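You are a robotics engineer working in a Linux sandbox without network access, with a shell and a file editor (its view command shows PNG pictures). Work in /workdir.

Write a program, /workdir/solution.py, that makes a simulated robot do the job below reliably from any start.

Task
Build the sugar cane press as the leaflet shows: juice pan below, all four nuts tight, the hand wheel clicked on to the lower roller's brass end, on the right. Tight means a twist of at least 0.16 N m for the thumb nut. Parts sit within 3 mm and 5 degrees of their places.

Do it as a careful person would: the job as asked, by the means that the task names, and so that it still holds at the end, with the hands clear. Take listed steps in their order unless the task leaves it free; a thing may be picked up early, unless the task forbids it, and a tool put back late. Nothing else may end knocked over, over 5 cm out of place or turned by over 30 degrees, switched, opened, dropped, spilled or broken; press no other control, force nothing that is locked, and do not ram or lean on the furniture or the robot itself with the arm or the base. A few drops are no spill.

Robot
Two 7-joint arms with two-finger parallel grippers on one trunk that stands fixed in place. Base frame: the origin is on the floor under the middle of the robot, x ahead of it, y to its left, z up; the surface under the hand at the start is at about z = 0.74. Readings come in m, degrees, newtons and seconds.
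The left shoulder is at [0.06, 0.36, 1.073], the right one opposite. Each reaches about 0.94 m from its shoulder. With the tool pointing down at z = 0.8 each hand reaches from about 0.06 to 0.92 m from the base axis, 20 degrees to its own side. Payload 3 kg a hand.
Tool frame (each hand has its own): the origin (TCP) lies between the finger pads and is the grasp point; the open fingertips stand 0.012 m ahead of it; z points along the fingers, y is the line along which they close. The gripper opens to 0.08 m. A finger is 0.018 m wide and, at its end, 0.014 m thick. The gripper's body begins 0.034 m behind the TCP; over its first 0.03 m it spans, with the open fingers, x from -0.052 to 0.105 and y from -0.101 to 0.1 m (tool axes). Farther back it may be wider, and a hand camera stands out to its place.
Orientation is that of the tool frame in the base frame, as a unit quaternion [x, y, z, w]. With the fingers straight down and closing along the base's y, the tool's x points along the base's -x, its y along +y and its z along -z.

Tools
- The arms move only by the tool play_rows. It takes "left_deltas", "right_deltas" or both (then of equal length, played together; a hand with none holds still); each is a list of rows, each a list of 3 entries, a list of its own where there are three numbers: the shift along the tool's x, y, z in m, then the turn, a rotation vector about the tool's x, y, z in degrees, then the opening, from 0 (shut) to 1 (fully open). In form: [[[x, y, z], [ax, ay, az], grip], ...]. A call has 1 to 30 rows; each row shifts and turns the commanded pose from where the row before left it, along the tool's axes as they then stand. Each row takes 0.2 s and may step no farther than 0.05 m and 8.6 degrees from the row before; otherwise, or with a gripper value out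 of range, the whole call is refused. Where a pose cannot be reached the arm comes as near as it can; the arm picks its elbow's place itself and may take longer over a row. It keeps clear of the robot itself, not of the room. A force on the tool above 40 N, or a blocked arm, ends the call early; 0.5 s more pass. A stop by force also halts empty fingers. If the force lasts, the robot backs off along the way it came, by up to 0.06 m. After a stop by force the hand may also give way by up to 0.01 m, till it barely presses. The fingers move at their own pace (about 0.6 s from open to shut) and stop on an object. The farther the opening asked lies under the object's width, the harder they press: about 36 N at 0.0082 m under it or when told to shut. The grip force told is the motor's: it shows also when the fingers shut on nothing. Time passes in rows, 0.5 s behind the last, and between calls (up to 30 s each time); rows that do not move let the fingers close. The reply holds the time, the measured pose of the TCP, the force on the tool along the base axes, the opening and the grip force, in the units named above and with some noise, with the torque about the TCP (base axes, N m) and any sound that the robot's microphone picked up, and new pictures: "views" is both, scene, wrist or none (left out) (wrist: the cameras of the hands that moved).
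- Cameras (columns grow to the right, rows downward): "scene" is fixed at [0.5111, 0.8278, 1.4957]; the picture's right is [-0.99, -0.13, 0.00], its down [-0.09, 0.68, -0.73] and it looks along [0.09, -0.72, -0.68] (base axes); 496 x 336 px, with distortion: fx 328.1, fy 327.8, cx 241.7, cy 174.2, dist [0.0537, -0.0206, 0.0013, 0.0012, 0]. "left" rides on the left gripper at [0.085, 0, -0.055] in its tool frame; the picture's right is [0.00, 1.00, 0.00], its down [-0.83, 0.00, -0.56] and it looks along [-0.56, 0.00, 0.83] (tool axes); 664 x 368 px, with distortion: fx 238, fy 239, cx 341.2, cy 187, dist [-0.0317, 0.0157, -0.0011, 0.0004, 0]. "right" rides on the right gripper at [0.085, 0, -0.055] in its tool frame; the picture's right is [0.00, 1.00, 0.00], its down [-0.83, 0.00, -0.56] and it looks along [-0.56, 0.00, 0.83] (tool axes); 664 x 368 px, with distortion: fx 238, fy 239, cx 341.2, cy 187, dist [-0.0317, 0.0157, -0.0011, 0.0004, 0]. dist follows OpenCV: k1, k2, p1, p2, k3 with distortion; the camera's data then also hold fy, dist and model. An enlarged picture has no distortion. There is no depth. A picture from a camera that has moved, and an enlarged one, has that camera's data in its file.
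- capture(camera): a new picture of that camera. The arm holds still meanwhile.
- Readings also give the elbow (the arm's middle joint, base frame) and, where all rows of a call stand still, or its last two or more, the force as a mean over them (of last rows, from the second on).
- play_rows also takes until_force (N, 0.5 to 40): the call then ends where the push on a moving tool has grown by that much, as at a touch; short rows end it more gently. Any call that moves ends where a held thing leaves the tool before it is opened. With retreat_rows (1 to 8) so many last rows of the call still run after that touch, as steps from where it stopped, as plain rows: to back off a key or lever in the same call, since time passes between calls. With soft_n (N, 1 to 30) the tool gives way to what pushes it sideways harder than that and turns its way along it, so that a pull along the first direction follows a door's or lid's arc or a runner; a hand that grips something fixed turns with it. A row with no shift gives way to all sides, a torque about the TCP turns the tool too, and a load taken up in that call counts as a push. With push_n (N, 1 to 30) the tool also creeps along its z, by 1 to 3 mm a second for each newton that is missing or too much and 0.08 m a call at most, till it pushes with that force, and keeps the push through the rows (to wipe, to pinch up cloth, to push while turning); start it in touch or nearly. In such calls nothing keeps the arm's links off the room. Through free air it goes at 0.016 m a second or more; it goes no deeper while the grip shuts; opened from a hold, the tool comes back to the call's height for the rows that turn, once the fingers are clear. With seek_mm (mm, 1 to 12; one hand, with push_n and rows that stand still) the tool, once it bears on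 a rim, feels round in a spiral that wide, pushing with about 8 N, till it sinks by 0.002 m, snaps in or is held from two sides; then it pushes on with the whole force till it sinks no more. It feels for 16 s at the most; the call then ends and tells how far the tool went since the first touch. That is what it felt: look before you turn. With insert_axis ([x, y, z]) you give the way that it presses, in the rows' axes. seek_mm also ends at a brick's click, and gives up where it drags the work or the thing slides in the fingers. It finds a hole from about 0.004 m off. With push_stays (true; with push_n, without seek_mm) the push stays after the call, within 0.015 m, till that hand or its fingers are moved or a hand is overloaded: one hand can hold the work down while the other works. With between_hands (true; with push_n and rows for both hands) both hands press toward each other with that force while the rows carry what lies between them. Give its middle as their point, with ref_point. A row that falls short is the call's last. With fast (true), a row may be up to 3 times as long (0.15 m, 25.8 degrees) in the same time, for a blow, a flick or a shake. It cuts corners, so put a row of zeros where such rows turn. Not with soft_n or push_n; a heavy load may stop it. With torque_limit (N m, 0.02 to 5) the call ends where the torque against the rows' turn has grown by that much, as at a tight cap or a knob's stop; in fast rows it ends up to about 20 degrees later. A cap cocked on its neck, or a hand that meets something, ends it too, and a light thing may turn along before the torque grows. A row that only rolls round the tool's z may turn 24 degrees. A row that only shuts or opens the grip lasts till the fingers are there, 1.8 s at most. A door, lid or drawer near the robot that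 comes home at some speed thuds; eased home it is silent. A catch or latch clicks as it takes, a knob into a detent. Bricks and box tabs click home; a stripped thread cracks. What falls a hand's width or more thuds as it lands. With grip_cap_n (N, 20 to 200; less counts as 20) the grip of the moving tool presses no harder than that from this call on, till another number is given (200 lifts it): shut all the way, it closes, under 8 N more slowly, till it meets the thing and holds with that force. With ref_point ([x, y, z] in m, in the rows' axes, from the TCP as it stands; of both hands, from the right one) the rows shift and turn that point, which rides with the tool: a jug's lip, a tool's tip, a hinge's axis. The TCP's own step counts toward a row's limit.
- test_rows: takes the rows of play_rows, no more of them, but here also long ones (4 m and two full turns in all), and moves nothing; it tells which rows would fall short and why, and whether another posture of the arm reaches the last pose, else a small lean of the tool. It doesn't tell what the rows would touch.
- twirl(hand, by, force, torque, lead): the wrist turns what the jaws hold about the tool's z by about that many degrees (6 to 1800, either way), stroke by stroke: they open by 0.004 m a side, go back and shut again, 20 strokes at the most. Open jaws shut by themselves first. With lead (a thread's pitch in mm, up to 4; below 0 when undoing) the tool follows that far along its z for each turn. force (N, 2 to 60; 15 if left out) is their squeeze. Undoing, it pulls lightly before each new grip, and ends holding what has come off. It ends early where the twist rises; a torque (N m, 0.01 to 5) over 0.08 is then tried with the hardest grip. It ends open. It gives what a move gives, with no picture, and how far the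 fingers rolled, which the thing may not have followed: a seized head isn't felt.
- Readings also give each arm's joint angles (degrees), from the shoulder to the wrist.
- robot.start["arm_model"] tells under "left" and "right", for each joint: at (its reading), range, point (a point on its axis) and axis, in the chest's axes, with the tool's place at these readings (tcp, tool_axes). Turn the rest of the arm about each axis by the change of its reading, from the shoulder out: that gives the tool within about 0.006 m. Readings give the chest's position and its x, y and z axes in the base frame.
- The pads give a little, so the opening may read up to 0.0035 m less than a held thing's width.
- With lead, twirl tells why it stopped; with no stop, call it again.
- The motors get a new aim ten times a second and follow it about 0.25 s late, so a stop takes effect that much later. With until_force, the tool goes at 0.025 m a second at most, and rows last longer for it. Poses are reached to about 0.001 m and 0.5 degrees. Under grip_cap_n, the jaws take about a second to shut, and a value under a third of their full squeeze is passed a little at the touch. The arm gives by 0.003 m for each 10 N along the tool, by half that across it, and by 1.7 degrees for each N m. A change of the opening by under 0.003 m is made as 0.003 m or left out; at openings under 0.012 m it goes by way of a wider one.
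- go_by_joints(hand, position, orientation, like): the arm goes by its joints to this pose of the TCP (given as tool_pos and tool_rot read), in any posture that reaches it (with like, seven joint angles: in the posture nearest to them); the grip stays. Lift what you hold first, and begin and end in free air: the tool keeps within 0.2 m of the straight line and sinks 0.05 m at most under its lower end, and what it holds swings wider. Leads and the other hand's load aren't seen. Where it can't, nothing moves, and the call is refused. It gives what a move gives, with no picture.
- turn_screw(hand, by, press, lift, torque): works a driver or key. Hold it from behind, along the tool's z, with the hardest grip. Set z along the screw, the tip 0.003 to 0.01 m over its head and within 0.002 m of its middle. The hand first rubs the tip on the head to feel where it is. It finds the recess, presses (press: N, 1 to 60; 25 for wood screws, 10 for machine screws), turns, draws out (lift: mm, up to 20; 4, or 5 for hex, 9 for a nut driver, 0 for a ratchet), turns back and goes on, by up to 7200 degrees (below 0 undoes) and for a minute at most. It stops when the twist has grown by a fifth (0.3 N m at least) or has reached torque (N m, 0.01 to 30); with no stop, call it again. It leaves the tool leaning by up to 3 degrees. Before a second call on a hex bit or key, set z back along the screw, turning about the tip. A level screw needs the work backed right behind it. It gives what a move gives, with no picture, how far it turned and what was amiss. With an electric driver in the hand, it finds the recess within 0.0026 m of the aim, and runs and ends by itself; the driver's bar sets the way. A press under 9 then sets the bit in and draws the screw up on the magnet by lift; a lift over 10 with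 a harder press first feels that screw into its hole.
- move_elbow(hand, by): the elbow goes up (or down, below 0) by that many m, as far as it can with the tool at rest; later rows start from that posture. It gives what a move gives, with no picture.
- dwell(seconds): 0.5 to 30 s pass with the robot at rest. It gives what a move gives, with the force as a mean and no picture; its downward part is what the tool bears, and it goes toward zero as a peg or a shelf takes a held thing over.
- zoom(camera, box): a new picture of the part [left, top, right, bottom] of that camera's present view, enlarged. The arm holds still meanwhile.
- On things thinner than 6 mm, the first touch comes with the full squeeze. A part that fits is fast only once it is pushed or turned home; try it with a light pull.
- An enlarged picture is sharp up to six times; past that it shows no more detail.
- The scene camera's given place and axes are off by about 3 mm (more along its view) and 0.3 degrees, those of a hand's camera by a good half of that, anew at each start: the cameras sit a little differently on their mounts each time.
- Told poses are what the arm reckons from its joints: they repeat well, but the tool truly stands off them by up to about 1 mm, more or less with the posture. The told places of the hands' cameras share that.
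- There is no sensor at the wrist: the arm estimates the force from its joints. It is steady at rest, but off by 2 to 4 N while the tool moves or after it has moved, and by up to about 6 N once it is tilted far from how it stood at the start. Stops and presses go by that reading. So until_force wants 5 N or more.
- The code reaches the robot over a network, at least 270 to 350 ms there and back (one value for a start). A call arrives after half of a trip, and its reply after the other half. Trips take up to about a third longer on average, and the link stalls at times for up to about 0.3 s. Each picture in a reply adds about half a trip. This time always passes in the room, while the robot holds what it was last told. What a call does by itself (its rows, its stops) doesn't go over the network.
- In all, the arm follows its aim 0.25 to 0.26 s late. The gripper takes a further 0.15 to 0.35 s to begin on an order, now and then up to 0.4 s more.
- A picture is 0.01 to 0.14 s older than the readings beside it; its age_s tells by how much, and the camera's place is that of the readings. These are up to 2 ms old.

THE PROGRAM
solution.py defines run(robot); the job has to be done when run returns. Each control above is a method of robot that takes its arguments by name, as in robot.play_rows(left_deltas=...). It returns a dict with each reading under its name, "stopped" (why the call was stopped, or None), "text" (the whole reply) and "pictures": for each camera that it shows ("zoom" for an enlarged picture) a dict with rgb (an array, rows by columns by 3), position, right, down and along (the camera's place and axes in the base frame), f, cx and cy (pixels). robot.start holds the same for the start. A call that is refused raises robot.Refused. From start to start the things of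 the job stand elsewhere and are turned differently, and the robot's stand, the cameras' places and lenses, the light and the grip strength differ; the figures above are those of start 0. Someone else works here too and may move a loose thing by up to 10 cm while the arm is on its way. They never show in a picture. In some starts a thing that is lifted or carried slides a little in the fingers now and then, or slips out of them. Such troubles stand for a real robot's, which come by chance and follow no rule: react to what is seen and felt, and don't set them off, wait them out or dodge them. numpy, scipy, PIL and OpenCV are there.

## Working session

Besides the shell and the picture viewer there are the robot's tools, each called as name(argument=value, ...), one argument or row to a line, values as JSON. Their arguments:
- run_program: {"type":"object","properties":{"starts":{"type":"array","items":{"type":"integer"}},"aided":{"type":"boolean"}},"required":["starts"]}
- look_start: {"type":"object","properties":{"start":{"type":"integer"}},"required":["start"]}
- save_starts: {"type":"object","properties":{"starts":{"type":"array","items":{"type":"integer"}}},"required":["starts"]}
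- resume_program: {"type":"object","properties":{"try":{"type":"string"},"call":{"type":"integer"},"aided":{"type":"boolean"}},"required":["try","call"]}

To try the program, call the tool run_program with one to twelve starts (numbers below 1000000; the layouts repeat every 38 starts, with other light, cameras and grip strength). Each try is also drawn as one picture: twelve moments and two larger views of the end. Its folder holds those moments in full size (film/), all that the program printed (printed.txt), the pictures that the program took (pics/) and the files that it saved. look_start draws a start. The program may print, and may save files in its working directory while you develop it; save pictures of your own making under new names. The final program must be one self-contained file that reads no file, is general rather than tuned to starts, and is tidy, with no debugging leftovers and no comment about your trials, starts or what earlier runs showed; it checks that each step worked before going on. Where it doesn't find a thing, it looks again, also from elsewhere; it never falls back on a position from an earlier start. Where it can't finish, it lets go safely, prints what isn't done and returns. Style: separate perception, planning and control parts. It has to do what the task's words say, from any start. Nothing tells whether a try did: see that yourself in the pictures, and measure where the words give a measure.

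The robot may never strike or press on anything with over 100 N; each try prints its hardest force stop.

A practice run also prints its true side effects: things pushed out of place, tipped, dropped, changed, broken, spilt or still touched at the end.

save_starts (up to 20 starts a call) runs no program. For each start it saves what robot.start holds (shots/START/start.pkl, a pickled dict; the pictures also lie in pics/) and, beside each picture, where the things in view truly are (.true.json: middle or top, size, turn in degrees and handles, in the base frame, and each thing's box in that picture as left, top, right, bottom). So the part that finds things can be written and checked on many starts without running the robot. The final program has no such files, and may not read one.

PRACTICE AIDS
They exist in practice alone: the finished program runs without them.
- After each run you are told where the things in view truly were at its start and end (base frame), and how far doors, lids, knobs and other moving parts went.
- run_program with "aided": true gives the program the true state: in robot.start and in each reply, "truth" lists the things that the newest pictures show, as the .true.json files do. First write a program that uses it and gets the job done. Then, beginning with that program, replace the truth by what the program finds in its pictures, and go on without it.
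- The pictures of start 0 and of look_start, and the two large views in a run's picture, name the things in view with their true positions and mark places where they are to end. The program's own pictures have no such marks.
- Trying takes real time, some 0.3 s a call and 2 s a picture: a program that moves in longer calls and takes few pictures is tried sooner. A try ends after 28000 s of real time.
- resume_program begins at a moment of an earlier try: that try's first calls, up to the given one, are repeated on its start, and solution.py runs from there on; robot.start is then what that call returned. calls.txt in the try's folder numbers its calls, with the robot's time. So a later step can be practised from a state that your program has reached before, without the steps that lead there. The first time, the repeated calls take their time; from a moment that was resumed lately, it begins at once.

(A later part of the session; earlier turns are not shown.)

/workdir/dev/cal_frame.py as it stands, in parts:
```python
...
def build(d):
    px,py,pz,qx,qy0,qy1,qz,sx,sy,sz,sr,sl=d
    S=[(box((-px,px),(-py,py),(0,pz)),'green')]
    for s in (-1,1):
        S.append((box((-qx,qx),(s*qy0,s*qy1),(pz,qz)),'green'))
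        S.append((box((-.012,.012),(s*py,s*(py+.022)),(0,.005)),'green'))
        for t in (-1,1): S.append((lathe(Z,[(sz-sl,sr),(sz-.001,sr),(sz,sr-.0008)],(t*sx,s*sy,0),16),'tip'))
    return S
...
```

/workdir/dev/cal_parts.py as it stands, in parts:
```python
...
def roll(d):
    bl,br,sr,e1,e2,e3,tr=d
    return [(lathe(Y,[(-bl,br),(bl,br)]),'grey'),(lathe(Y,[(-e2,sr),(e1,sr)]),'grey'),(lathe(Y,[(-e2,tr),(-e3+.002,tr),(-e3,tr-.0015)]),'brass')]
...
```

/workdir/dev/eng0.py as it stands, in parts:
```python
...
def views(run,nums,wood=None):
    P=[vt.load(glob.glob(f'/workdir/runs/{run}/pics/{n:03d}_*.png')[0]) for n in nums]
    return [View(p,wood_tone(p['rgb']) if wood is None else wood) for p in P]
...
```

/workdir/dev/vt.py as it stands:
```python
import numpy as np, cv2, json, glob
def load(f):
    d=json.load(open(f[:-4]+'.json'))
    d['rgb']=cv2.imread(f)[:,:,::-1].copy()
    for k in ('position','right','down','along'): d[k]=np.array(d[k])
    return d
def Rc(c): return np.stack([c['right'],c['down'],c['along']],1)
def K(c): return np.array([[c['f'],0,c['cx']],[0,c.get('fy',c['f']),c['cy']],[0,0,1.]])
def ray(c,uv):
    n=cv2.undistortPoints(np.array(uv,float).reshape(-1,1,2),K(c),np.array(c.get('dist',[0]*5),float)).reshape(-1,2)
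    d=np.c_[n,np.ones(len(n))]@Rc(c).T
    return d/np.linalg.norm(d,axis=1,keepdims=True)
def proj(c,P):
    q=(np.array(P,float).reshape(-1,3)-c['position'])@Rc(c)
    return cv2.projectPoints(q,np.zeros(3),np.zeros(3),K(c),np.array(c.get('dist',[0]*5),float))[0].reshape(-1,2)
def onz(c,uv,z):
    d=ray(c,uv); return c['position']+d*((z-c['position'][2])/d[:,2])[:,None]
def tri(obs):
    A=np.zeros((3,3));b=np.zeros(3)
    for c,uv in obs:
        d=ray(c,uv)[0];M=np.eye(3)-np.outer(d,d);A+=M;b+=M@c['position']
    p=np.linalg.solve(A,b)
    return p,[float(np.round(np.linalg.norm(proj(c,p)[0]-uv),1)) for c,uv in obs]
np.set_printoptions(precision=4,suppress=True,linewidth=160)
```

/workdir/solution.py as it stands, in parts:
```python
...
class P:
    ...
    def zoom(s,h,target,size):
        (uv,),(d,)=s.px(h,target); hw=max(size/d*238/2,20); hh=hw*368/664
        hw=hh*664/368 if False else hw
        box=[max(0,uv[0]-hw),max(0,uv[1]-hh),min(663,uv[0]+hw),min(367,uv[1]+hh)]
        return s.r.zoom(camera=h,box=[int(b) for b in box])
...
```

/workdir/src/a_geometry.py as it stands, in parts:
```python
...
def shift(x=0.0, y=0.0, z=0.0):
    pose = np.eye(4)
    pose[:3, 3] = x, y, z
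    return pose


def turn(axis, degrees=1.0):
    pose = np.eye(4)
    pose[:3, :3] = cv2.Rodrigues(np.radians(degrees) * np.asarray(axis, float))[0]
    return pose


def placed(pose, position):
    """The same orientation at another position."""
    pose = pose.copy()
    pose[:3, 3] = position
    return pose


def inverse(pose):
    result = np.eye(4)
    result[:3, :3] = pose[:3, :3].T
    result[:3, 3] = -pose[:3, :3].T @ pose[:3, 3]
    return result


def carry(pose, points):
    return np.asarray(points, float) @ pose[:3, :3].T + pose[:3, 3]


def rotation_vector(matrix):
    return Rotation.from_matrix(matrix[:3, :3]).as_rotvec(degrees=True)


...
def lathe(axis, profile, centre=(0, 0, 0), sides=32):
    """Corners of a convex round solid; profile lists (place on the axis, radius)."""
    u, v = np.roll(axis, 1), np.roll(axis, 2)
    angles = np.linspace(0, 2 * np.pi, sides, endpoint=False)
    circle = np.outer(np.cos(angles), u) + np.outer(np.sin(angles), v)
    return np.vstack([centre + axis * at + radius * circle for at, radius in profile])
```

View /tmp/m.png

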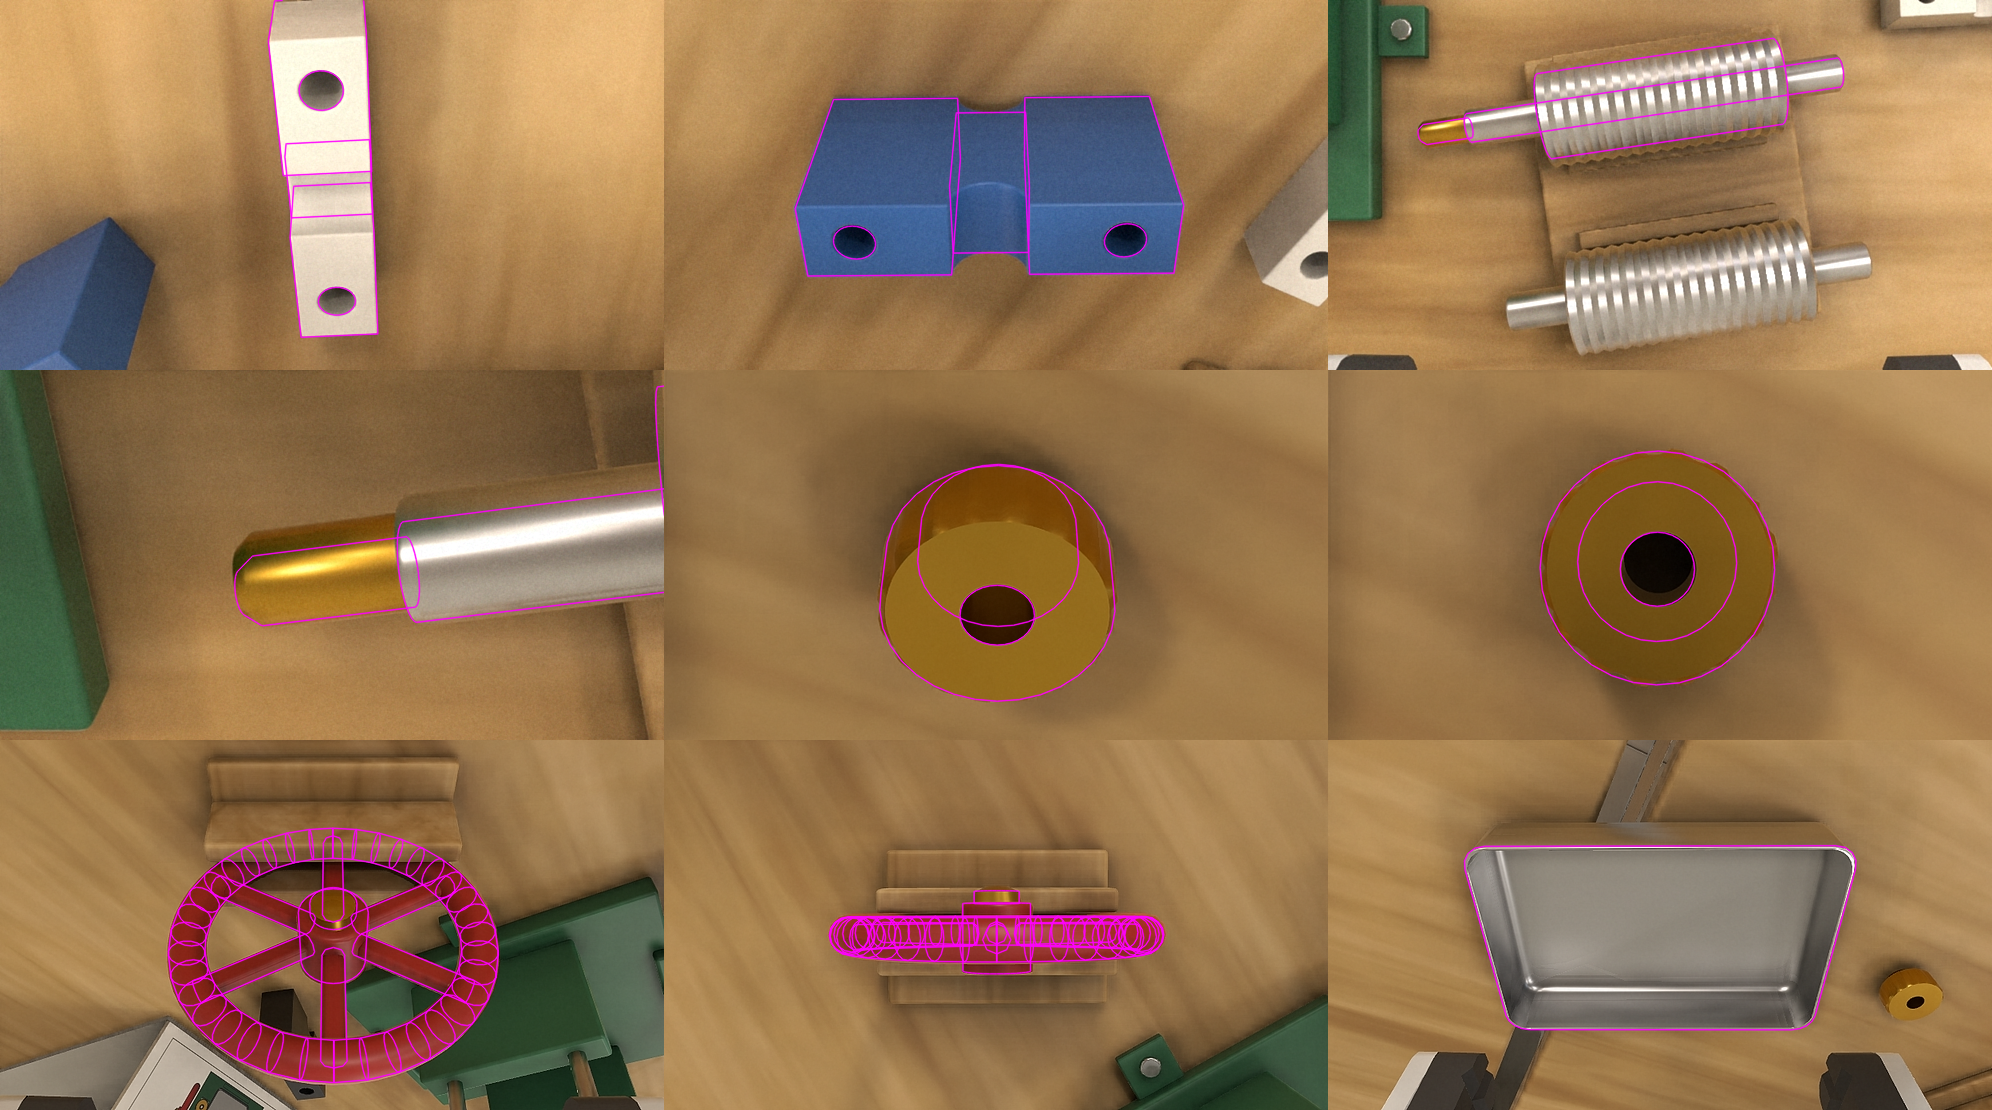

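```bash
cd /workdir/dev; python3 -c "
from vt import *
c=load('../runs/005_start8/pics/002_left.png'); z=load('../runs/005_start8/pics/003_zoom.png')
f=onz(c,[[279,127],[494,134]],0.741); print(f,np.linalg.norm(f[0]-f[1]))
for uv,p in (([268,294],f[0]),):
    d=ray(c,uv)[0]; u=(f[1]-f[0])/np.linalg.norm(f[1]-f[0]); t=np.dot(p-c['position'],u)/np.dot(d,u); print(c['position']+t*d)
    t=(1.005-c['position'][2])/d[2]; print(c['position']+t*d)
"
cd ../src; cat > b_parts.py <<'E'


# ============================================================================
# The press and its parts
#
# Axes of the frame and of every seated part: x away from the robot, y to the
# left along the rollers, z up. The frame's origin lies on the table.
# ============================================================================

TABLE = 0.74
PLATE_TOP = 0.010
PEDESTAL_TOP = 0.070
STUD_TOP = 0.187
STUD_X, STUD_Y, STUD_RADIUS = 0.030, 0.062, 0.004
BOTTOM_HEIGHT, SPACER_HEIGHT, CLAMP_HEIGHT = 0.022, 0.050, 0.032
LOWER_AXIS = PEDESTAL_TOP + BOTTOM_HEIGHT
UPPER_AXIS = LOWER_AXIS + SPACER_HEIGHT
CLAMP_TOP = UPPER_AXIS + CLAMP_HEIGHT
NUT_HEIGHT, NUT_RADIUS = 0.017, 0.0136
ROLLER_RADIUS, SHOULDER, BRASS_END = 0.022, 0.082, 0.102
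RIM, RIM_TUBE, HUB_FACE, CAP_FACE = 0.053, 0.0065, 0.0135, 0.0165
PAN_X, PAN_Y, PAN_HEIGHT = 0.075, 0.049, 0.030
LEAFLET_WIDTH, LEAFLET_DEPTH, LEAFLET_HEIGHT = 0.42, 0.14, 0.265
SIDES = (-1, 1)


@dataclass(eq=False)
class Kind:
    """A sort of part: what a camera sees of it, and the room that it takes."""
    name: str
    count: int
    shade: str          # the colour by which it is searched for
    solids: list        # (corners of a convex piece, its colour)
    balls: np.ndarray   # rows of x, y, z, radius that cover its surface
    rests: list         # poses in which it can lie on the table, the usual ones first
    period: float       # turn about the vertical after which it looks the same
    size: float         # its narrow side as seen from above


@dataclass(eq=False)
class Thing:
    kind: Kind
    pose: np.ndarray
    seated: bool = False
    extra: np.ndarray = field(default_factory=lambda: np.zeros((0, 4)))

    @property
    def position(self):
        return self.pose[:3, 3]

    def balls(self):
        return np.vstack([carry_balls(self.pose, self.kind.balls), self.extra])


def carry_balls(pose, balls):
    return np.column_stack([carry(pose, balls[:, :3]), balls[:, 3]])


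def rod(start, end, radius, gap=0.004):
    count = int(np.linalg.norm(np.subtract(end, start)) / gap) + 2
    return np.column_stack([np.linspace(start, end, count), np.full(count, radius)])


def shell(x, y, z, gap=0.008):
    """Balls of no size over the faces of a box."""
    ticks = [np.linspace(low, high, int(abs(high - low) / gap) + 2) for low, high in (x, y, z)]
    grid = np.array(list(itertools.product(*ticks)))
    outer = np.isin(grid[:, 0], x) | np.isin(grid[:, 1], y) | np.isin(grid[:, 2], z)
    return np.column_stack([grid[outer], np.zeros(outer.sum())])


def stud_tip(x, y):
    profile = [(STUD_TOP - 0.013, 0.0041), (STUD_TOP - 0.001, 0.0041), (STUD_TOP, 0.0033)]
    return lathe(Z, profile, (x, y, 0), 16)


def make_frame():
    plate = (-0.088, 0.088), (-0.085, 0.085), (0, PLATE_TOP)
    solids, balls = [(box(*plate), "green")], [shell(*plate, gap=0.012)]
    for side in SIDES:
        pedestal = (-0.045, 0.045), (side * 0.052, side * 0.072), (PLATE_TOP, PEDESTAL_TOP)
        lug = (-0.012, 0.012), (side * 0.085, side * 0.107), (0, 0.005)
        solids += [(box(*pedestal), "green"), (box(*lug), "green")]
        balls += [shell(*pedestal), shell(*lug)]
        for end in SIDES:
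            x, y = end * STUD_X, side * STUD_Y
            solids.append((stud_tip(x, y), "grey"))
            balls.append(rod((x, y, PEDESTAL_TOP), (x, y, STUD_TOP - 0.003), STUD_RADIUS))
    return Kind("frame", 1, "green", solids, np.vstack(balls), [np.eye(4)], 180, 0.17)


def make_bearing(name, height, shade, notched_below, notched_above):
    top, across = height / 2, (-0.01, 0.01)
    waist = (-top + 0.007 * notched_below, top - 0.007 * notched_above)
    solids = [(box((end * 0.009, end * 0.042), across, (-top, top)), shade) for end in SIDES]
    solids.append((box((-0.009, 0.009), across, waist), shade))
    solids += [(lathe(Z, [(top, 0.00475)], (end * STUD_X, 0, 0), 24), "hole") for end in SIDES]
    balls = shell((-0.042, 0.042), across, (-top, top), gap=0.006)
    return Kind(name, 2, shade, solids, balls, [shift(z=top)], 180, 0.02)


def make_roller(name, driven):
    """Polished flanks mirror the table, so the grey part is slimmer than the roller."""
    right = SHOULDER if driven else 0.076
    solids = [(lathe(Y, [(-0.0495, 0.0185), (0.0495, 0.0185)], sides=16), "grey"),
              (lathe(Y, [(-right, 0.0065), (0.076, 0.0065)], sides=16), "grey")]
    balls = [rod((0, -0.072, 0), (0, 0.072, 0), 0.008)]
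    for angle in range(0, 360, 20):
        balls.append(carry_balls(turn(Y, angle), rod((0, -0.05, ROLLER_RADIUS), (0, 0.05, ROLLER_RADIUS), 0, 0.01)))
    if driven:
        profile = [(-SHOULDER, 0.0055), (0.002 - BRASS_END, 0.0055), (-BRASS_END, 0.004)]
        solids.append((lathe(Y, profile, sides=16), "brass"))
        balls.append(rod((0, -0.076, 0), (0, 0.005 - BRASS_END, 0), 0.007))
    rests = [shift(z=0.030), shift(z=ROLLER_RADIUS)]
    return Kind(name, 1, "grey", solids, np.vstack(balls), rests, 180, 0.037)


def make_nut():
    top = NUT_HEIGHT / 2
    solids = [(lathe(Z, [(0.006 - top, NUT_RADIUS), (top - 0.001, NUT_RADIUS), (top, 0.0128)]), "brass"),
              (lathe(Z, [(-top, 0.009), (0.006 - top, 0.009)], sides=16), "brass"),
              (lathe(Z, [(top, 0.00425)], sides=24), "hole")]
    rim = lathe(Z, [(-0.003, 0.014), (top, 0.014), (top, 0.007), (-top, 0.009)], sides=16)
    return Kind("thumb nut", 4, "brass", solids, np.column_stack([rim, np.zeros(len(rim))]),
                [shift(z=top)], 0, 0.027)


def make_wheel():
    section = lathe(X, [(0, RIM_TUBE)], (0, 0, RIM), 12)
    solids = [(np.vstack([carry(turn(Y, angle), section), carry(turn(Y, angle + 12), section)]), "red")
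              for angle in range(0, 360, 12)]
    solids.append((lathe(Y, [(-0.012, 0.0125), (HUB_FACE, 0.0125)], sides=24), "red"))
    solids.append((lathe(Y, [(-0.012, 0.008), (-CAP_FACE, 0.008)], sides=24), "brass"))
    rim, web = lathe(Y, [(0, RIM)], sides=72), lathe(Y, [(0, 0.025), (0, 0.038)], sides=24)
    balls = np.vstack([np.column_stack([rim, np.full(len(rim), RIM_TUBE)]),
                       np.column_stack([web, np.full(len(web), 0.004)]),
                       rod((0, -0.004, 0), (0, 0.002, 0), 0.0135)])
    return Kind("hand wheel", 1, "red", solids, balls, [shift(z=0.065)], 180, 0.013)


def make_pan():
    top = PAN_HEIGHT / 2
    mouth = np.vstack([lathe(Z, [(top, 0.01)], (end * (PAN_X - 0.01), side * (PAN_Y - 0.01), 0), 16)
                       for end in SIDES for side in SIDES])
    balls = shell((-PAN_X, PAN_X), (-PAN_Y, PAN_Y), (-top, top))
    rim = (np.abs(balls[:, 0]) == PAN_X) | (np.abs(balls[:, 1]) == PAN_Y)
    return Kind("juice pan", 1, "grey", [(mouth, "grey")], balls[rim | (balls[:, 2] == -top)],
                [shift(z=top)], 180, 0.098)


def make_leaflet():
    half = LEAFLET_WIDTH / 2
    corners = np.array([(x, y, z) for x, z in ((0, 0), (LEAFLET_DEPTH, LEAFLET_HEIGHT)) for y in (-half, half)])
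    lines = [rod((0, y, 0), (LEAFLET_DEPTH, y, LEAFLET_HEIGHT), 0.004, 0.015) for y in np.linspace(-half, half, 29)]
    stand = [rod((0.19, y, 0), (0.19, y, 0.2), 0.01, 0.02) for y in (-half, half)]
    return Kind("leaflet", 1, "grey", [(corners, "grey")], np.vstack(lines + stand), [np.eye(4)], 360, 0.2)


FRAME = make_frame()
LEAFLET = make_leaflet()
PAN = make_pan()
BOTTOM = make_bearing("bottom bearing", BOTTOM_HEIGHT, "white", False, True)
SPACER = make_bearing("spacer bearing", SPACER_HEIGHT, "blue", True, True)
CLAMP = make_bearing("clamp bearing", CLAMP_HEIGHT, "black", True, False)
DRIVE_ROLLER = make_roller("drive roller", True)
PLAIN_ROLLER = make_roller("plain roller", False)
NUT = make_nut()
WHEEL = make_wheel()
BEARINGS = (BOTTOM, SPACER, CLAMP)
ROLLERS = (DRIVE_ROLLER, PLAIN_ROLLER)
LOOSE_KINDS = (PAN, WHEEL, *ROLLERS, *BEARINGS, NUT)

# The hand, in tool axes: the camera's mount, and boxes round what can touch.
CAMERA = shift(0.085, 0, -0.055) @ turn(Y, -34.29) @ turn(Z, 90)
HAND_BOXES = [
    ((-0.021, 0.021), (-0.103, 0.103), (-0.060, -0.034)),
    ((-0.029, 0.029), (-0.103, 0.103), (-0.150, -0.060)),
    ((-0.047, 0.047), (-0.047, 0.047), (-0.150, -0.100)),
    ((-0.053, -0.025), (-0.045, 0.045), (-0.086, -0.044)),
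]
CAMERA_BODY = shift(0.093, 0, -0.067) @ turn(Y, -34.29), 0.0135
CAMERA_ARM = np.array([0.084, 0, -0.073]), np.array([0.030, 0, -0.094]), 0.0065


def finger_boxes(opening):
    steps = (0.0095, 0.0145, (-0.010, 0.012)), (0.011, 0.021, (-0.017, -0.010)), (0.012, 0.027, (-0.034, -0.017))
    return [((-wide, wide), tuple(sorted((side * opening / 2, side * (opening / 2 + thick)))), along)
            for side in SIDES for wide, thick, along in steps]
E
cat > c_perception.py <<'E'


# ============================================================================
# Perception
# ============================================================================

# Colours as (log red/green, log blue/green), reckoned from that of the table.
PALETTE = {"wood": (0.0, 0.0), "grey": (-0.21, 0.38), "green": (-0.72, 0.07), "blue": (-0.58, 0.81),
           "red": (0.72, 0.27), "brass": (0.06, -0.50), "clay": (0.33, 0.03)}


def tones(rgb):
    """Two colour ratios and the brightness of each pixel, all as logarithms."""
    level = np.log(cv2.GaussianBlur(rgb.astype(np.float32), (0, 0), 0.8) + 4)
    return np.dstack([level[..., 0] - level[..., 1], level[..., 2] - level[..., 1], level[..., 1]])


def table_tone(rgb):
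    """The tone of the wooden table in a wide picture; it serves as the white balance."""
    tone = tones(rgb).reshape(-1, 3)
    warmth = tone[:, 0] - tone[:, 1]
    low, high = np.percentile(warmth, [60, 90])
    return np.median(tone[(warmth >= low) & (warmth <= high)], axis=0)


def ramp(values, low, high):
    return np.clip((values - low) / (high - low), 0, 1)


def fill(mask, pixels):
    corners = cv2.convexHull(np.clip(pixels, -2e4, 2e4).astype(np.float32))
    cv2.fillConvexPoly(mask, np.round(corners * 16).astype(np.int32), 1, shift=4)
    return mask


def grown(mask, pixels):
    size = 2 * int(round(pixels)) + 1
    return cv2.dilate(mask, cv2.getStructuringElement(cv2.MORPH_ELLIPSE, (size, size)))


class View:
    """One undistorted picture of a hand's camera, with what hides parts of it."""

    def __init__(self, picture, correction, wood, opening):
        self.focal = picture["f"]
        self.centre = np.array([picture["cx"], picture["cy"]])
        self.told = shift(*picture["position"])
        axes = np.column_stack([picture["right"], picture["down"], picture["along"]])
        self.told[:3, :3] = Rotation.from_matrix(axes).as_matrix()
        self.pose = self.told @ correction
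        self.tool = self.told @ inverse(CAMERA)
        self.tone = tones(picture["rgb"]) - np.float32(wood)
        self.shape = self.tone.shape[:2]
        self.shades = self._shades()
        self.hidden = np.zeros(self.shape, np.uint8)
        for limits in finger_boxes(opening):
            self.hide(carry(self.tool, box(*limits)), 0.001)

    def _shades(self):
        """For each colour, how surely every pixel has it."""
        red, blue, light = (self.tone[..., channel] for channel in range(3))
        near = {name: np.exp(-np.minimum(((red - a) ** 2 + (blue - b) ** 2) / 0.05, 60))
                for name, (a, b) in PALETTE.items()}
        total = sum(near.values())
        shades = {name: value / total for name, value in near.items()}
        weight = cv2.blur(shades["wood"], (121, 121)) + 0.02
        self.light = light - cv2.blur(shades["wood"] * light, (121, 121)) / weight
        plain = shades["grey"] + shades["wood"]
        shades["white"] = np.maximum(shades["grey"] * ramp(self.light, -0.35, -0.1), plain * ramp(self.light, 0.35, 0.55))
        shades["black"] = np.maximum(shades["grey"] * ramp(-self.light, -0.05, 0.15), plain * ramp(-self.light, 0.6, 0.9))
        glare = ramp(self.light, 0.3, 0.5) * ramp(-blue, -0.3, -0.2)
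        shades["brass"] = np.maximum(shades["brass"], glare)
        shades["hole"] = -1.5 * light
        return shades

    def project(self, points, pose=None):
        """Pixels and depths of points given in the base frame."""
        local = carry(inverse(self.pose if pose is None else pose), np.atleast_2d(points))
        depth = np.maximum(local[:, 2], 0.005)
        return local[:, :2] / depth[:, None] * self.focal + self.centre, depth

    def on_level(self, pixels, height):
        """Where the rays through these pixels meet a level plane."""
        flat = (np.atleast_2d(pixels) - self.centre) / self.focal
        rays = np.column_stack([flat, np.ones(len(flat))]) @ self.pose[:3, :3].T
        reach = (height - self.pose[2, 3]) / np.minimum(rays[:, 2], -0.05)
        return self.pose[:3, 3] + rays * reach[:, None]

    def scale(self, point):
        """Pixels per metre at a point."""
        return self.focal / self.project(point)[1][0]

    def hide(self, corners, margin):
        pixels, depth = self.project(corners)
        if depth.min() > 0.01:
            self.hidden |= grown(fill(np.zeros(self.shape, np.uint8), pixels), margin * self.focal / depth.mean() + 1)

    def shows(self, pixels):
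        column, row = np.round(np.clip(pixels, -1e4, 1e4)).astype(int).T
        seen = (column > 2) & (column < self.shape[1] - 3) & (row > 2) & (row < self.shape[0] - 3)
        seen[seen] = self.hidden[row[seen], column[seen]] == 0
        return seen

    def read(self, image, pixels):
        grid = np.float32(pixels).reshape(len(pixels), -1, 2)
        values = cv2.remap(image, grid[..., 0], grid[..., 1], cv2.INTER_LINEAR, borderMode=cv2.BORDER_REPLICATE)
        return values.reshape(np.shape(pixels)[:-1])

    def share(self, shade, points):
        """The mean sureness of a colour over those of the points that are in sight."""
        pixels = self.project(points)[0]
        pixels = pixels[self.shows(pixels)]
        return float(self.read(self.shades[shade], pixels).mean()) if len(pixels) else 0.0


# ---- Fitting a known shape to the edges in pictures -------------------------

@dataclass
class Edges:
    """Points on a shape's outline, and where a picture shows an edge beside each."""
    points: np.ndarray    # in the shape's own axes
    pixels: np.ndarray
    normals: np.ndarray
    metres: np.ndarray    # the size of a pixel there
    miss: np.ndarray      # pixels from the outline to the edge; infinite where none is seen
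    shades: np.ndarray


@dataclass
class Fit:
    pose: np.ndarray
    correction: np.ndarray
    agreement: dict       # per colour: the share of the outline that lies on an edge

    @property
    def score(self):
        return float(np.mean(list(self.agreement.values()))) if self.agreement else 0.0


def trace(view, camera, solids, pose, reach):
    """Searches the picture across the outline of the solids, up to reach metres each way."""
    projected = [view.project(carry(pose, corners), camera) for corners, _ in solids]
    cover = {}
    for (_, shade), (pixels, _) in zip(solids, projected):
        fill(cover.setdefault(shade, np.zeros(view.shape, np.uint8)), pixels)
    pieces = []
    for (corners, shade), (pixels, depth) in zip(solids, projected):
        first = cv2.convexHull(pixels.astype(np.float32), returnPoints=False)[:, 0]
        second = np.roll(first, -1)
        sides = pixels[second] - pixels[first]
        lengths = np.linalg.norm(sides, axis=1) + 1e-9
        starts = np.concatenate([[0], np.cumsum(lengths)])
        stations = np.arange(1, starts[-1], np.clip(starts[-1] / 60, 1.5, 5))
        side = np.searchsorted(starts, stations, side="right") - 1
        part = (stations - starts[side]) / lengths[side]
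        spots = pixels[first[side]] + sides[side] * part[:, None]
        normals = np.column_stack([sides[side, 1], -sides[side, 0]]) / lengths[side, None]
        outside = spots + 2.5 * normals
        keep = view.shows(outside) & view.shows(spots - 2.5 * normals)
        column, row = np.round(outside[keep]).astype(int).T
        keep[keep] = cover[shade][row, column] == 0
        if not keep.any():
            continue
        a, b, part, spots, normals = first[side[keep]], second[side[keep]], part[keep], spots[keep], normals[keep]
        part = part * depth[a] / (part * depth[a] + (1 - part) * depth[b])
        metres = depth.mean() / view.focal
        miss = nearest_edge(view, shade, spots, normals, np.clip(reach / metres, 2.5, 60))
        pieces.append((corners[a] + (corners[b] - corners[a]) * part[:, None],
                       spots + normals * np.where(np.isfinite(miss), miss, 0)[:, None], normals,
                       np.full(len(spots), metres), miss, np.full(len(spots), shade, "U8")))
    return Edges(*map(np.concatenate, zip(*pieces))) if pieces else None


def nearest_edge(view, shade, spots, normals, reach):
    """How far along each normal the colour falls off most steeply."""
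    steps = np.arange(-np.ceil(reach) - 2, np.ceil(reach) + 2.1, 0.5)
    profile = view.read(view.shades[shade], spots[:, None] + normals[:, None] * steps[None, :, None])
    fall, steps = profile[:, :-6] - profile[:, 6:], steps[3:-3]
    best = np.argmax(np.minimum(fall, 0.6 + 0.2 * fall) * np.exp(-0.5 * (steps / reach) ** 2), axis=1)
    peak = fall[np.arange(len(best)), best]
    weight = np.clip(fall - 0.5 * peak[:, None], 0, None) * (np.abs(steps - steps[best, None]) < 3)
    middle = (weight * steps).sum(axis=1) / (weight.sum(axis=1) + 1e-9)
    return np.where(peak > 0.15, middle, np.inf)


def fit(views, solids, pose, freedom, reaches, axes=np.eye(3), camera_freedom=None):
    """Moves a shape till its outline lies on the edges in the views.

    freedom holds how far it may plausibly shift along and turn about the axes;
    with camera_freedom, the camera's seat on its mount is fitted as well.
    """
    spread = np.concatenate([freedom, np.zeros(6) if camera_freedom is None else camera_freedom])
    free = np.flatnonzero(spread)

    def unpack(values):
        change = np.zeros(12)
        change[free] = values * spread[free]
        moved = placed(turn(axes @ change[3:6]) @ pose, pose[:3, 3] + axes @ change[:3])
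        return moved, shift(*change[6:9]) @ turn(change[9:])

    def traces(values, reach):
        moved, correction = unpack(values)
        found = [(view, trace(view, view.pose @ correction, solids, moved, reach)) for view in views]
        return [(view, edges) for view, edges in found if edges is not None]

    def misses(values, found, reach):
        moved, correction = unpack(values)
        errors = []
        for view, edges in found:
            pixels = view.project(carry(moved, edges.points), view.pose @ correction)[0]
            error = ((pixels - edges.pixels) * edges.normals).sum(axis=1)
            errors.append((error / np.maximum(reach / 3 / edges.metres, 0.5))[np.isfinite(edges.miss)])
        error = np.concatenate(errors)
        return np.concatenate([0.5 * np.sign(error) * np.sqrt(np.log1p(error ** 2)), values])

    values = np.zeros(len(free))
    for reach in reaches:
        found = traces(values, reach)
        if found:
            values = least_squares(misses, values, args=(found, reach), max_nfev=8).x
    found = [edges for _, edges in traces(values, 0.001)]
    agreement = {}
    if found:
        close = np.concatenate([np.abs(edges.miss) < np.maximum(1.3, 0.0006 / edges.metres) for edges in found])
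        shades = np.concatenate([edges.shades for edges in found])
        agreement = {str(shade): float(close[shades == shade].mean()) for shade in np.unique(shades)}
    return Fit(*unpack(values), agreement)


# ---- Searching a picture for parts -------------------------------------------

ON_TABLE = (0.02, 0.02, 0, 0, 0, 15)
UNSEEN = 0.3


def silhouette(view, kind, pose, corner=(0, 0), shape=None, shades=None):
    mask = np.zeros(shape or view.shape, np.uint8)
    for corners, shade in kind.solids:
        if shade in (shades or (kind.shade,)):
            fill(mask, view.project(carry(pose, corners))[0] - corner)
    return mask


def stencil(mask, margin):
    """Weights that sum to one on a silhouette and to minus one on a band round it."""
    band = grown(mask, margin) - mask
    return np.float32(mask / max(mask.sum(), 1) - band / max(band.sum(), 1))


def seeds(view, kind, shade):
    """Places in the picture where enough of the kind's colour lies together."""
    middle = view.on_level(view.centre, TABLE)[0]
    size = max(kind.size * view.scale(middle), 3.0)
    dense = cv2.blur(shade, (int(size) | 1, int(size) | 1))
    if kind is WHEEL:
        dense = cv2.blur(shade, (int(7 * size) | 1, int(7 * size) | 1)) * 5
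    extent = np.ptp(kind.balls[:, :3], axis=0).max() * view.scale(middle)
    places = []
    while len(places) < 14:
        _, peak, _, pixel = cv2.minMaxLoc(dense)
        if peak < 0.45:
            break
        places.append(np.array(pixel, float))
        cv2.circle(dense, pixel, int(max(0.5 * extent, size)), 0, -1)
    return places


def match(view, kind, shade, seed, rests):
    """The best overlap of the kind's silhouette with its colour near a seed, and that pose."""
    extent = np.ptp(kind.balls[:, :3], axis=0).max()
    best = (-1.0, None)
    for rest in rests:
        level = TABLE + rest[2, 3]
        place = view.on_level(seed, level)[0]
        scale = view.scale(place)
        half, slack = int((0.75 * extent + 0.01) * scale) + 3, int(0.55 * extent * scale) + 2
        span = 2 * (half + slack) + 1
        move = np.float32([[1, 0, half + slack - seed[0]], [0, 1, half + slack - seed[1]]])
        patch = cv2.warpAffine(shade, move, (span, span), borderValue=UNSEEN)
        for heading in np.arange(0, max(kind.period, 1), 10):
            pose = placed(turn(Z, heading) @ rest, place)
            mask = silhouette(view, kind, pose, seed - half, (2 * half + 1,) * 2)
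            overlap = cv2.matchTemplate(patch, stencil(mask, max(0.006 * scale, 2)), cv2.TM_CCORR)
            _, score, _, spot = cv2.minMaxLoc(overlap)
            if score > best[0]:
                best = score, placed(pose, view.on_level(seed + spot - slack, level)[0])
    return best


def overlap(view, kind, pose):
    """How well the kind's silhouette at a pose covers its colour and no more, from -1 to 1."""
    shade = np.where(view.hidden, UNSEEN, view.shades[kind.shade])
    margin = np.clip(0.005 * view.scale(pose[:3, 3]), 2, 15)
    return float((stencil(silhouette(view, kind, pose), margin) * shade).sum())


def hole_contrast(view, kind, pose):
    """How much darker than the face round them the part's holes are, and how light that face is."""
    contrasts, faces = [], []
    for corners, shade in kind.solids:
        if shade == "hole":
            middle = corners.mean(axis=0)
            inner, outer = (view.project(carry(pose, middle + (corners - middle) * size))[0] for size in (0.4, 1.6))
            if view.shows(inner).all():
                faces.append(np.median(view.read(view.light, outer)))
                contrasts.append(faces[-1] - np.mean(view.read(view.light, inner)))
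    return (min(contrasts), np.mean(faces)) if contrasts else (0.0, 0.0)


def brass_share(view, kind, pose):
    corners = next(corners for corners, shade in kind.solids if shade == "brass")
    middle = corners.mean(axis=0)
    return view.share("brass", carry(pose, middle + 0.5 * (corners - middle)))


def confirm(view, kind, pose):
    """Fits a rough find and checks its telling marks; gives (kind, pose, sureness) or None."""
    if kind in ROLLERS:
        pose = fit([view], PLAIN_ROLLER.solids, pose, ON_TABLE, (0.006, 0.003)).pose
        pose = max((pose, pose @ turn(Z, 180)), key=lambda option: brass_share(view, DRIVE_ROLLER, option))
        kind = DRIVE_ROLLER if brass_share(view, DRIVE_ROLLER, pose) > 0.3 else PLAIN_ROLLER
    freedom = (0.02, 0.02, 0, 0, 0, 0) if kind is NUT else ON_TABLE
    result = fit([view], kind.solids, pose, freedom, (0.006, 0.003, 0.0015))
    pose = result.pose
    if kind is WHEEL:
        pose = max((pose, pose @ turn(Z, 180)), key=lambda option: brass_share(view, WHEEL, option))
    sureness = overlap(view, kind, pose)
    if kind in BEARINGS or kind is NUT:
        contrast, face = hole_contrast(view, kind, pose)
        wrong_face = (kind is BOTTOM and face < 0.15) or (kind is CLAMP and face > 0.0)
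        if contrast < 0.15 or wrong_face:
            return None
    return (kind, pose, sureness) if sureness > LEAST_OVERLAP[kind.shade] else None


LEAST_OVERLAP = {"green": 0.4, "grey": 0.5, "white": 0.5, "blue": 0.5, "black": 0.5, "brass": 0.4, "red": 0.35}


def table_mask(view):
    wood = np.uint8(view.shades["wood"] > 0.6)
    wood = cv2.morphologyEx(wood, cv2.MORPH_OPEN, np.ones((9, 9), np.uint8))
    rows, columns = np.nonzero(wood)
    if len(rows) < 100:
        return np.ones(view.shape, np.uint8)
    return grown(fill(np.zeros(view.shape, np.uint8), np.column_stack([columns, rows])), 6)


def search(view, kinds):
    """All parts of these kinds that the view shows, as (kind, pose, sureness)."""
    finds = []
    open_ground = table_mask(view) * (1 - view.hidden)
    for kind in kinds:
        if kind is PLAIN_ROLLER and DRIVE_ROLLER in kinds:
            continue
        shade = np.float32(np.where(view.hidden, UNSEEN, view.shades[kind.shade]))
        rough = [match(view, kind, shade, seed, kind.rests[:1]) for seed in seeds(view, kind, shade * open_ground)]
        for score, pose in sorted(rough, key=lambda option: -option[0]):
            pixel = view.project(pose[:3, 3])[0]
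            if score < 0.8 * LEAST_OVERLAP[kind.shade] or not view.shows(pixel)[0]:
                continue
            if not open_ground[int(pixel[0, 1]), int(pixel[0, 0])]:
                continue
            find = confirm(view, kind, pose)
            if find:
                finds.append(find)
                covered = silhouette(view, find[0], find[1], shades=(kind.shade, "brass"))
                if kind is WHEEL:
                    covered |= grown(fill(np.zeros_like(covered), view.project(carry(find[1], WHEEL.solids[-2][0]))[0]), 4)
                open_ground = open_ground * (1 - grown(covered, 2))
    return finds


def leaflet_foot(view, frame):
    """Points on the line where the leaflet stands on the table behind the frame."""
    paper = np.uint8((view.shades["grey"] > 0.6) & (view.light > -0.1) & (view.hidden == 0))
    size = int(0.008 * view.scale(frame[:3, 3])) | 1
    paper = cv2.morphologyEx(paper, cv2.MORPH_OPEN, np.ones((size, size), np.uint8))
    count, labels = cv2.connectedComponents(paper)
    best = np.zeros((0, 3))
    for label in range(1, count):
        rows, columns = np.nonzero(labels == label)
        points = view.on_level(np.column_stack([columns, rows]), TABLE)
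        near, ahead = points[:, 0].min(), frame[0, 3]
        foot = points[points[:, 0] < near + 0.045]
        if (ahead + 0.12 < near < ahead + 0.32 and len(rows) > len(best) and np.ptp(foot[:, 1]) > 0.17
                and abs(np.median(foot[:, 1]) - frame[1, 3]) < 0.3):
            best = foot
    return best


def locate_leaflet(views, frame):
    """The leaflet's pose, or None where no view shows it."""
    feet = np.vstack([leaflet_foot(view, frame) for view in views])
    if len(feet) == 0:
        return None
    left, right = np.percentile(feet[:, 1], [99.8, 0.2])
    options = [fit(views, LEAFLET.solids, shift(np.percentile(feet[:, 0], 15), middle, TABLE),
                   (0.03, 0.05, 0, 0, 0, 5), (0.03, 0.015, 0.006, 0.003))
               for middle in (left - LEAFLET_WIDTH / 2, right + LEAFLET_WIDTH / 2)]
    return max(options, key=lambda option: option.score).pose
E
cd ../dev; cat > build.sh <<'E'
#!/bin/bash
# build.sh [extra dev file]: src -> solution.py
cd /workdir; cat src/[a-z]_*.py > dev/lib.py; cat src/[a-z]_*.py "$@" > solution.py
E
chmod +x build.sh; ./build.sh
cat > dt.py <<'E'
from lib import *
import vt, json, glob, time, sys
np.set_printoptions(precision=4,suppress=True,linewidth=170)
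def draw(view,solids,pose,im,col=(255,0,255)):
    for V,*_ in solids:
        uv,d=view.project(carry(pose,V)); h=cv2.convexHull(np.clip(uv,-2e4,2e4).astype(np.float32))
        cv2.polylines(im,[np.round(h*16).astype(np.int32)],True,col,1,cv2.LINE_AA,4)
    return im
def save(ims,cols=3,f='/tmp/m.png'):
    ims=list(ims); h=max(i.shape[0] for i in ims); w=max(i.shape[1] for i in ims); M=np.zeros(((len(ims)+cols-1)//cols*h,cols*w,3),np.uint8)
    for k,i in enumerate(ims): M[k//cols*h:k//cols*h+i.shape[0],k%cols*w:k%cols*w+i.shape[1]]=i
    cv2.imwrite(f,M[...,::-1])
def truth_of(start):
    T={}
    for c in ('scene','left','right'):
        for t in json.load(open(f'/workdir/shots/{start%38}/pics/000_{c}.true.json'))['things']: T[t['name'],tuple(t['centre'])]=t
    return list(T.values())
E
cat > t_det.py <<'E'
from dt import *
ims=[]
for run in sorted(glob.glob('/workdir/runs/008_*')):
    s=int(run.split('start')[1]); T=truth_of(s); V=[]; P=[vt.load(f) for f in sorted(glob.glob(run+'/pics/*zoom.png'))[:4]]
    V=[View(p,np.eye(4),table_tone(p['rgb']),0.08) for p in P]
    t0=time.time(); F=[f for v in V for f in search(v,[FRAME])]; fr=max(F,key=lambda f:f[2]); print(s,'frame',fr[1][:3,3],[round(f[2],2) for f in F],round(time.time()-t0,1))
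    L=locate_leaflet(V,fr[1]); print(' leaflet',None if L is None else (L[:3,3],rotation_vector(L)[2].round(1)))
    seen={}
    for v,p in zip(V,P):
        im=p['rgb'].copy()
        if L is not None: v.hide(carry(L,LEAFLET.solids[0][0]),0.004); draw(v,LEAFLET.solids,L,im,(0,255,255))
        t0=time.time()
        for k,pose,sc in search(v,LOOSE_KINDS):
            draw(v,k.solids,pose,im); c=pose[:3,3]-(pose[:3,1]*0.013 if k is DRIVE_ROLLER else 0)
            t=min([t for t in T if t['name']==k.name],key=lambda t:np.linalg.norm(c-t['centre'])); e=np.linalg.norm((c-t['centre'])[:2])
            if e>0.006: print('  BAD',k.name,c,round(sc,2),round(e*1e3))
            else: seen.setdefault((k.name,tuple(t['centre'])),[]).append(round(sc,2))
        ims.append(im)
    print('  t',round(time.time()-t0,1),' '.join(f"{t['name'][:3]}{seen.get((t['name'],tuple(t['centre'])),'MISSING')}".replace(' ','') for t in T if t['name'] in [k.name for k in LOOSE_KINDS]))
save(ims[1::2][:9])
E
export OMP_NUM_THREADS=1; time python3 t_det.py
```

```text
[[0.7574 0.0785 0.741 ]
 [0.7711 0.5065 0.741 ]] 0.42819902698339696
[0.9163 0.0735 1.0029]
[0.9093 0.0755 1.005 ]
40 frame [0.7049 0.0417 0.74  ] [0.88, 0.89, 0.75, 0.82] 0.7
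 leaflet (array([0.9092, 0.0704, 0.74  ]), np.float64(-5.1))
  BAD juice pan [ 0.6928 -0.3198  0.755 ] 0.86 8
  BAD juice pan [ 0.4106 -0.326   0.755 ] 0.55 285
  BAD plain roller [0.7842 0.3229 0.77  ] 0.73 9
  t 2.3 jui[0.87,0.58] bot[0.82,0.55,0.54] bot[0.82,0.59] spa[0.86,0.77,0.75] spa[0.6,0.83] cla[0.71,0.68,0.76,0.77] cla[0.66,0.78,0.82] dri[0.78] plaMISSING thu[0.87,0.82,0.86,0.9] thu[0.89,0.85,0.84,0.87] thu[0.82,0.86,0.89] thu[0.82,0.81,0.87] han[0.8,0.59]
43 frame [ 0.7576 -0.0076  0.74  ] [0.85, 0.9, 0.49, 0.72] 0.5
 leaflet (array([ 0.9277, -0.1217,  0.74  ]), np.float64(1.0))
  BAD plain roller [0.8023 0.2578 0.77  ] 0.57 78
  BAD bottom bearing [0.5805 0.2475 0.751 ] 0.68 7
  BAD spacer bearing [0.5312 0.1344 0.765 ] 0.66 7
  BAD spacer bearing [0.671  0.2441 0.765 ] 0.89 11
  t 2.1 jui[0.79,0.75,0.75] bot[0.79,0.68] bot[0.8,0.78] spa[0.76,0.73,0.7] spa[0.8,0.6,0.65] cla[0.83,0.64,0.72] cla[0.73,0.75,0.74,0.71] dri[0.77] plaMISSING thu[0.84,0.88,0.87] thu[0.86,0.84,0.86] thu[0.84,0.84,0.88] thu[0.86,0.83,0.88] han[0.43,0.59]
48 frame [0.8045 0.1372 0.74  ] [0.69, 0.84] 0.3
 leaflet (array([0.9379, 0.0675, 0.74  ]), np.float64(-2.3))
  BAD hand wheel [ 0.7887 -0.0655  0.805 ] 0.4 8
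  BAD spacer bearing [0.6182 0.417  0.765 ] 0.78 6
  BAD juice pan [ 0.7815 -0.215   0.755 ] 0.62 7
  BAD plain roller [0.8292 0.3876 0.77  ] 0.72 81
  BAD juice pan [ 0.7811 -0.2184  0.755 ] 0.89 7
  BAD clamp bearing [0.6294 0.4932 0.756 ] 0.76 7
  t 2.5 jui[0.74] bot[0.56] bot[0.73,0.59,0.66] spa[0.83,0.68] spa[0.82,0.77,0.83,0.77] cla[0.66] cla[0.68,0.8,0.84,0.68] dri[0.71] plaMISSING thu[0.83,0.86,0.88,0.78] thu[0.84,0.86,0.87,0.81] thu[0.82,0.82,0.8,0.81] thu[0.82,0.86,0.83] han[0.65,0.37]
53 frame [0.6072 0.0402 0.74  ] [0.84, 0.89, 0.81, 0.88] 0.7
 leaflet (array([0.7422, 0.1765, 0.74  ]), np.float64(-1.5))
  BAD plain roller [0.7968 0.9644 0.77  ] 0.53 643
  BAD plain roller [0.6737 0.339  0.77  ] 0.69 6
  BAD juice pan [ 0.8893 -0.8889  0.755 ] 0.87 633
  t 2.9 jui[0.72,0.81,0.79] bot[0.77,0.69,0.72] bot[0.7,0.65] spa[0.82,0.74,0.66] spa[0.81,0.73,0.84,0.75] cla[0.64,0.72,0.74,0.7] cla[0.76,0.63,0.75] dri[0.78] pla[0.73] thu[0.78,0.87,0.85,0.83] thu[0.83,0.85,0.88,0.84] thu[0.83,0.87,0.84] thu[0.86,0.84,0.83] han[0.64,0.51]
66 frame [0.604  0.0374 0.74  ] [0.82, 0.88, 0.79, 0.89] 0.8
 leaflet (array([0.7849, 0.1248, 0.74  ]), np.float64(-2.1))
  BAD plain roller [0.7934 0.9591 0.77  ] 0.52 695
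  BAD bottom bearing [0.4316 0.1202 0.751 ] 0.74 7
  BAD spacer bearing [0.5711 0.1564 0.765 ] 0.89 7
  BAD juice pan [ 0.8916 -0.8874  0.755 ] 0.86 645
  BAD juice pan [ 0.5913 -0.3107  0.755 ] 0.72 7
  BAD thumb nut [ 0.484  -0.19    0.7485] 0.84 6
  BAD thumb nut [ 0.4408 -0.2803  0.7485] 0.83 6
  BAD thumb nut [ 0.4034 -0.1765  0.7485] 0.81 7
  t 2.5 jui[0.77,0.77] bot[0.7,0.58] bot[0.63,0.55,0.8] spa[0.69,0.73,0.62] spa[0.57,0.52,0.79] cla[0.8,0.75,0.75,0.82] cla[0.79,0.81] dri[0.77] pla[0.59,0.76] thu[0.85,0.84,0.87,0.86] thu[0.81,0.83] thu[0.85,0.83] thu[0.83,0.83] han[0.61,0.39,0.57]
72 frame [ 0.758  -0.0108  0.74  ] [0.82, 0.91, 0.49, 0.7] 0.4
 leaflet (array([ 0.9574, -0.0363,  0.74  ]), np.float64(0.3))
  BAD hand wheel [ 0.7978 -0.2201  0.805 ] 0.36 39
  BAD plain roller [0.8132 0.2018 0.77  ] 0.64 13
  BAD juice pan [ 0.7039 -0.3409  0.755 ] 0.54 42
  t 2.0 jui[0.75,0.78] bot[0.8,0.78] bot[0.52,0.8] spa[0.72,0.77] spa[0.72,0.66,0.66,0.78] cla[0.71,0.75,0.8,0.74] cla[0.64,0.75,0.68] dri[0.71] pla[0.78] thu[0.8,0.87,0.82,0.84] thu[0.85,0.84,0.84] thu[0.86,0.82,0.82] thu[0.85,0.87,0.83] han[0.54]
real	1m4.494s
user	1m4.008s
sys	0m0.369s
```

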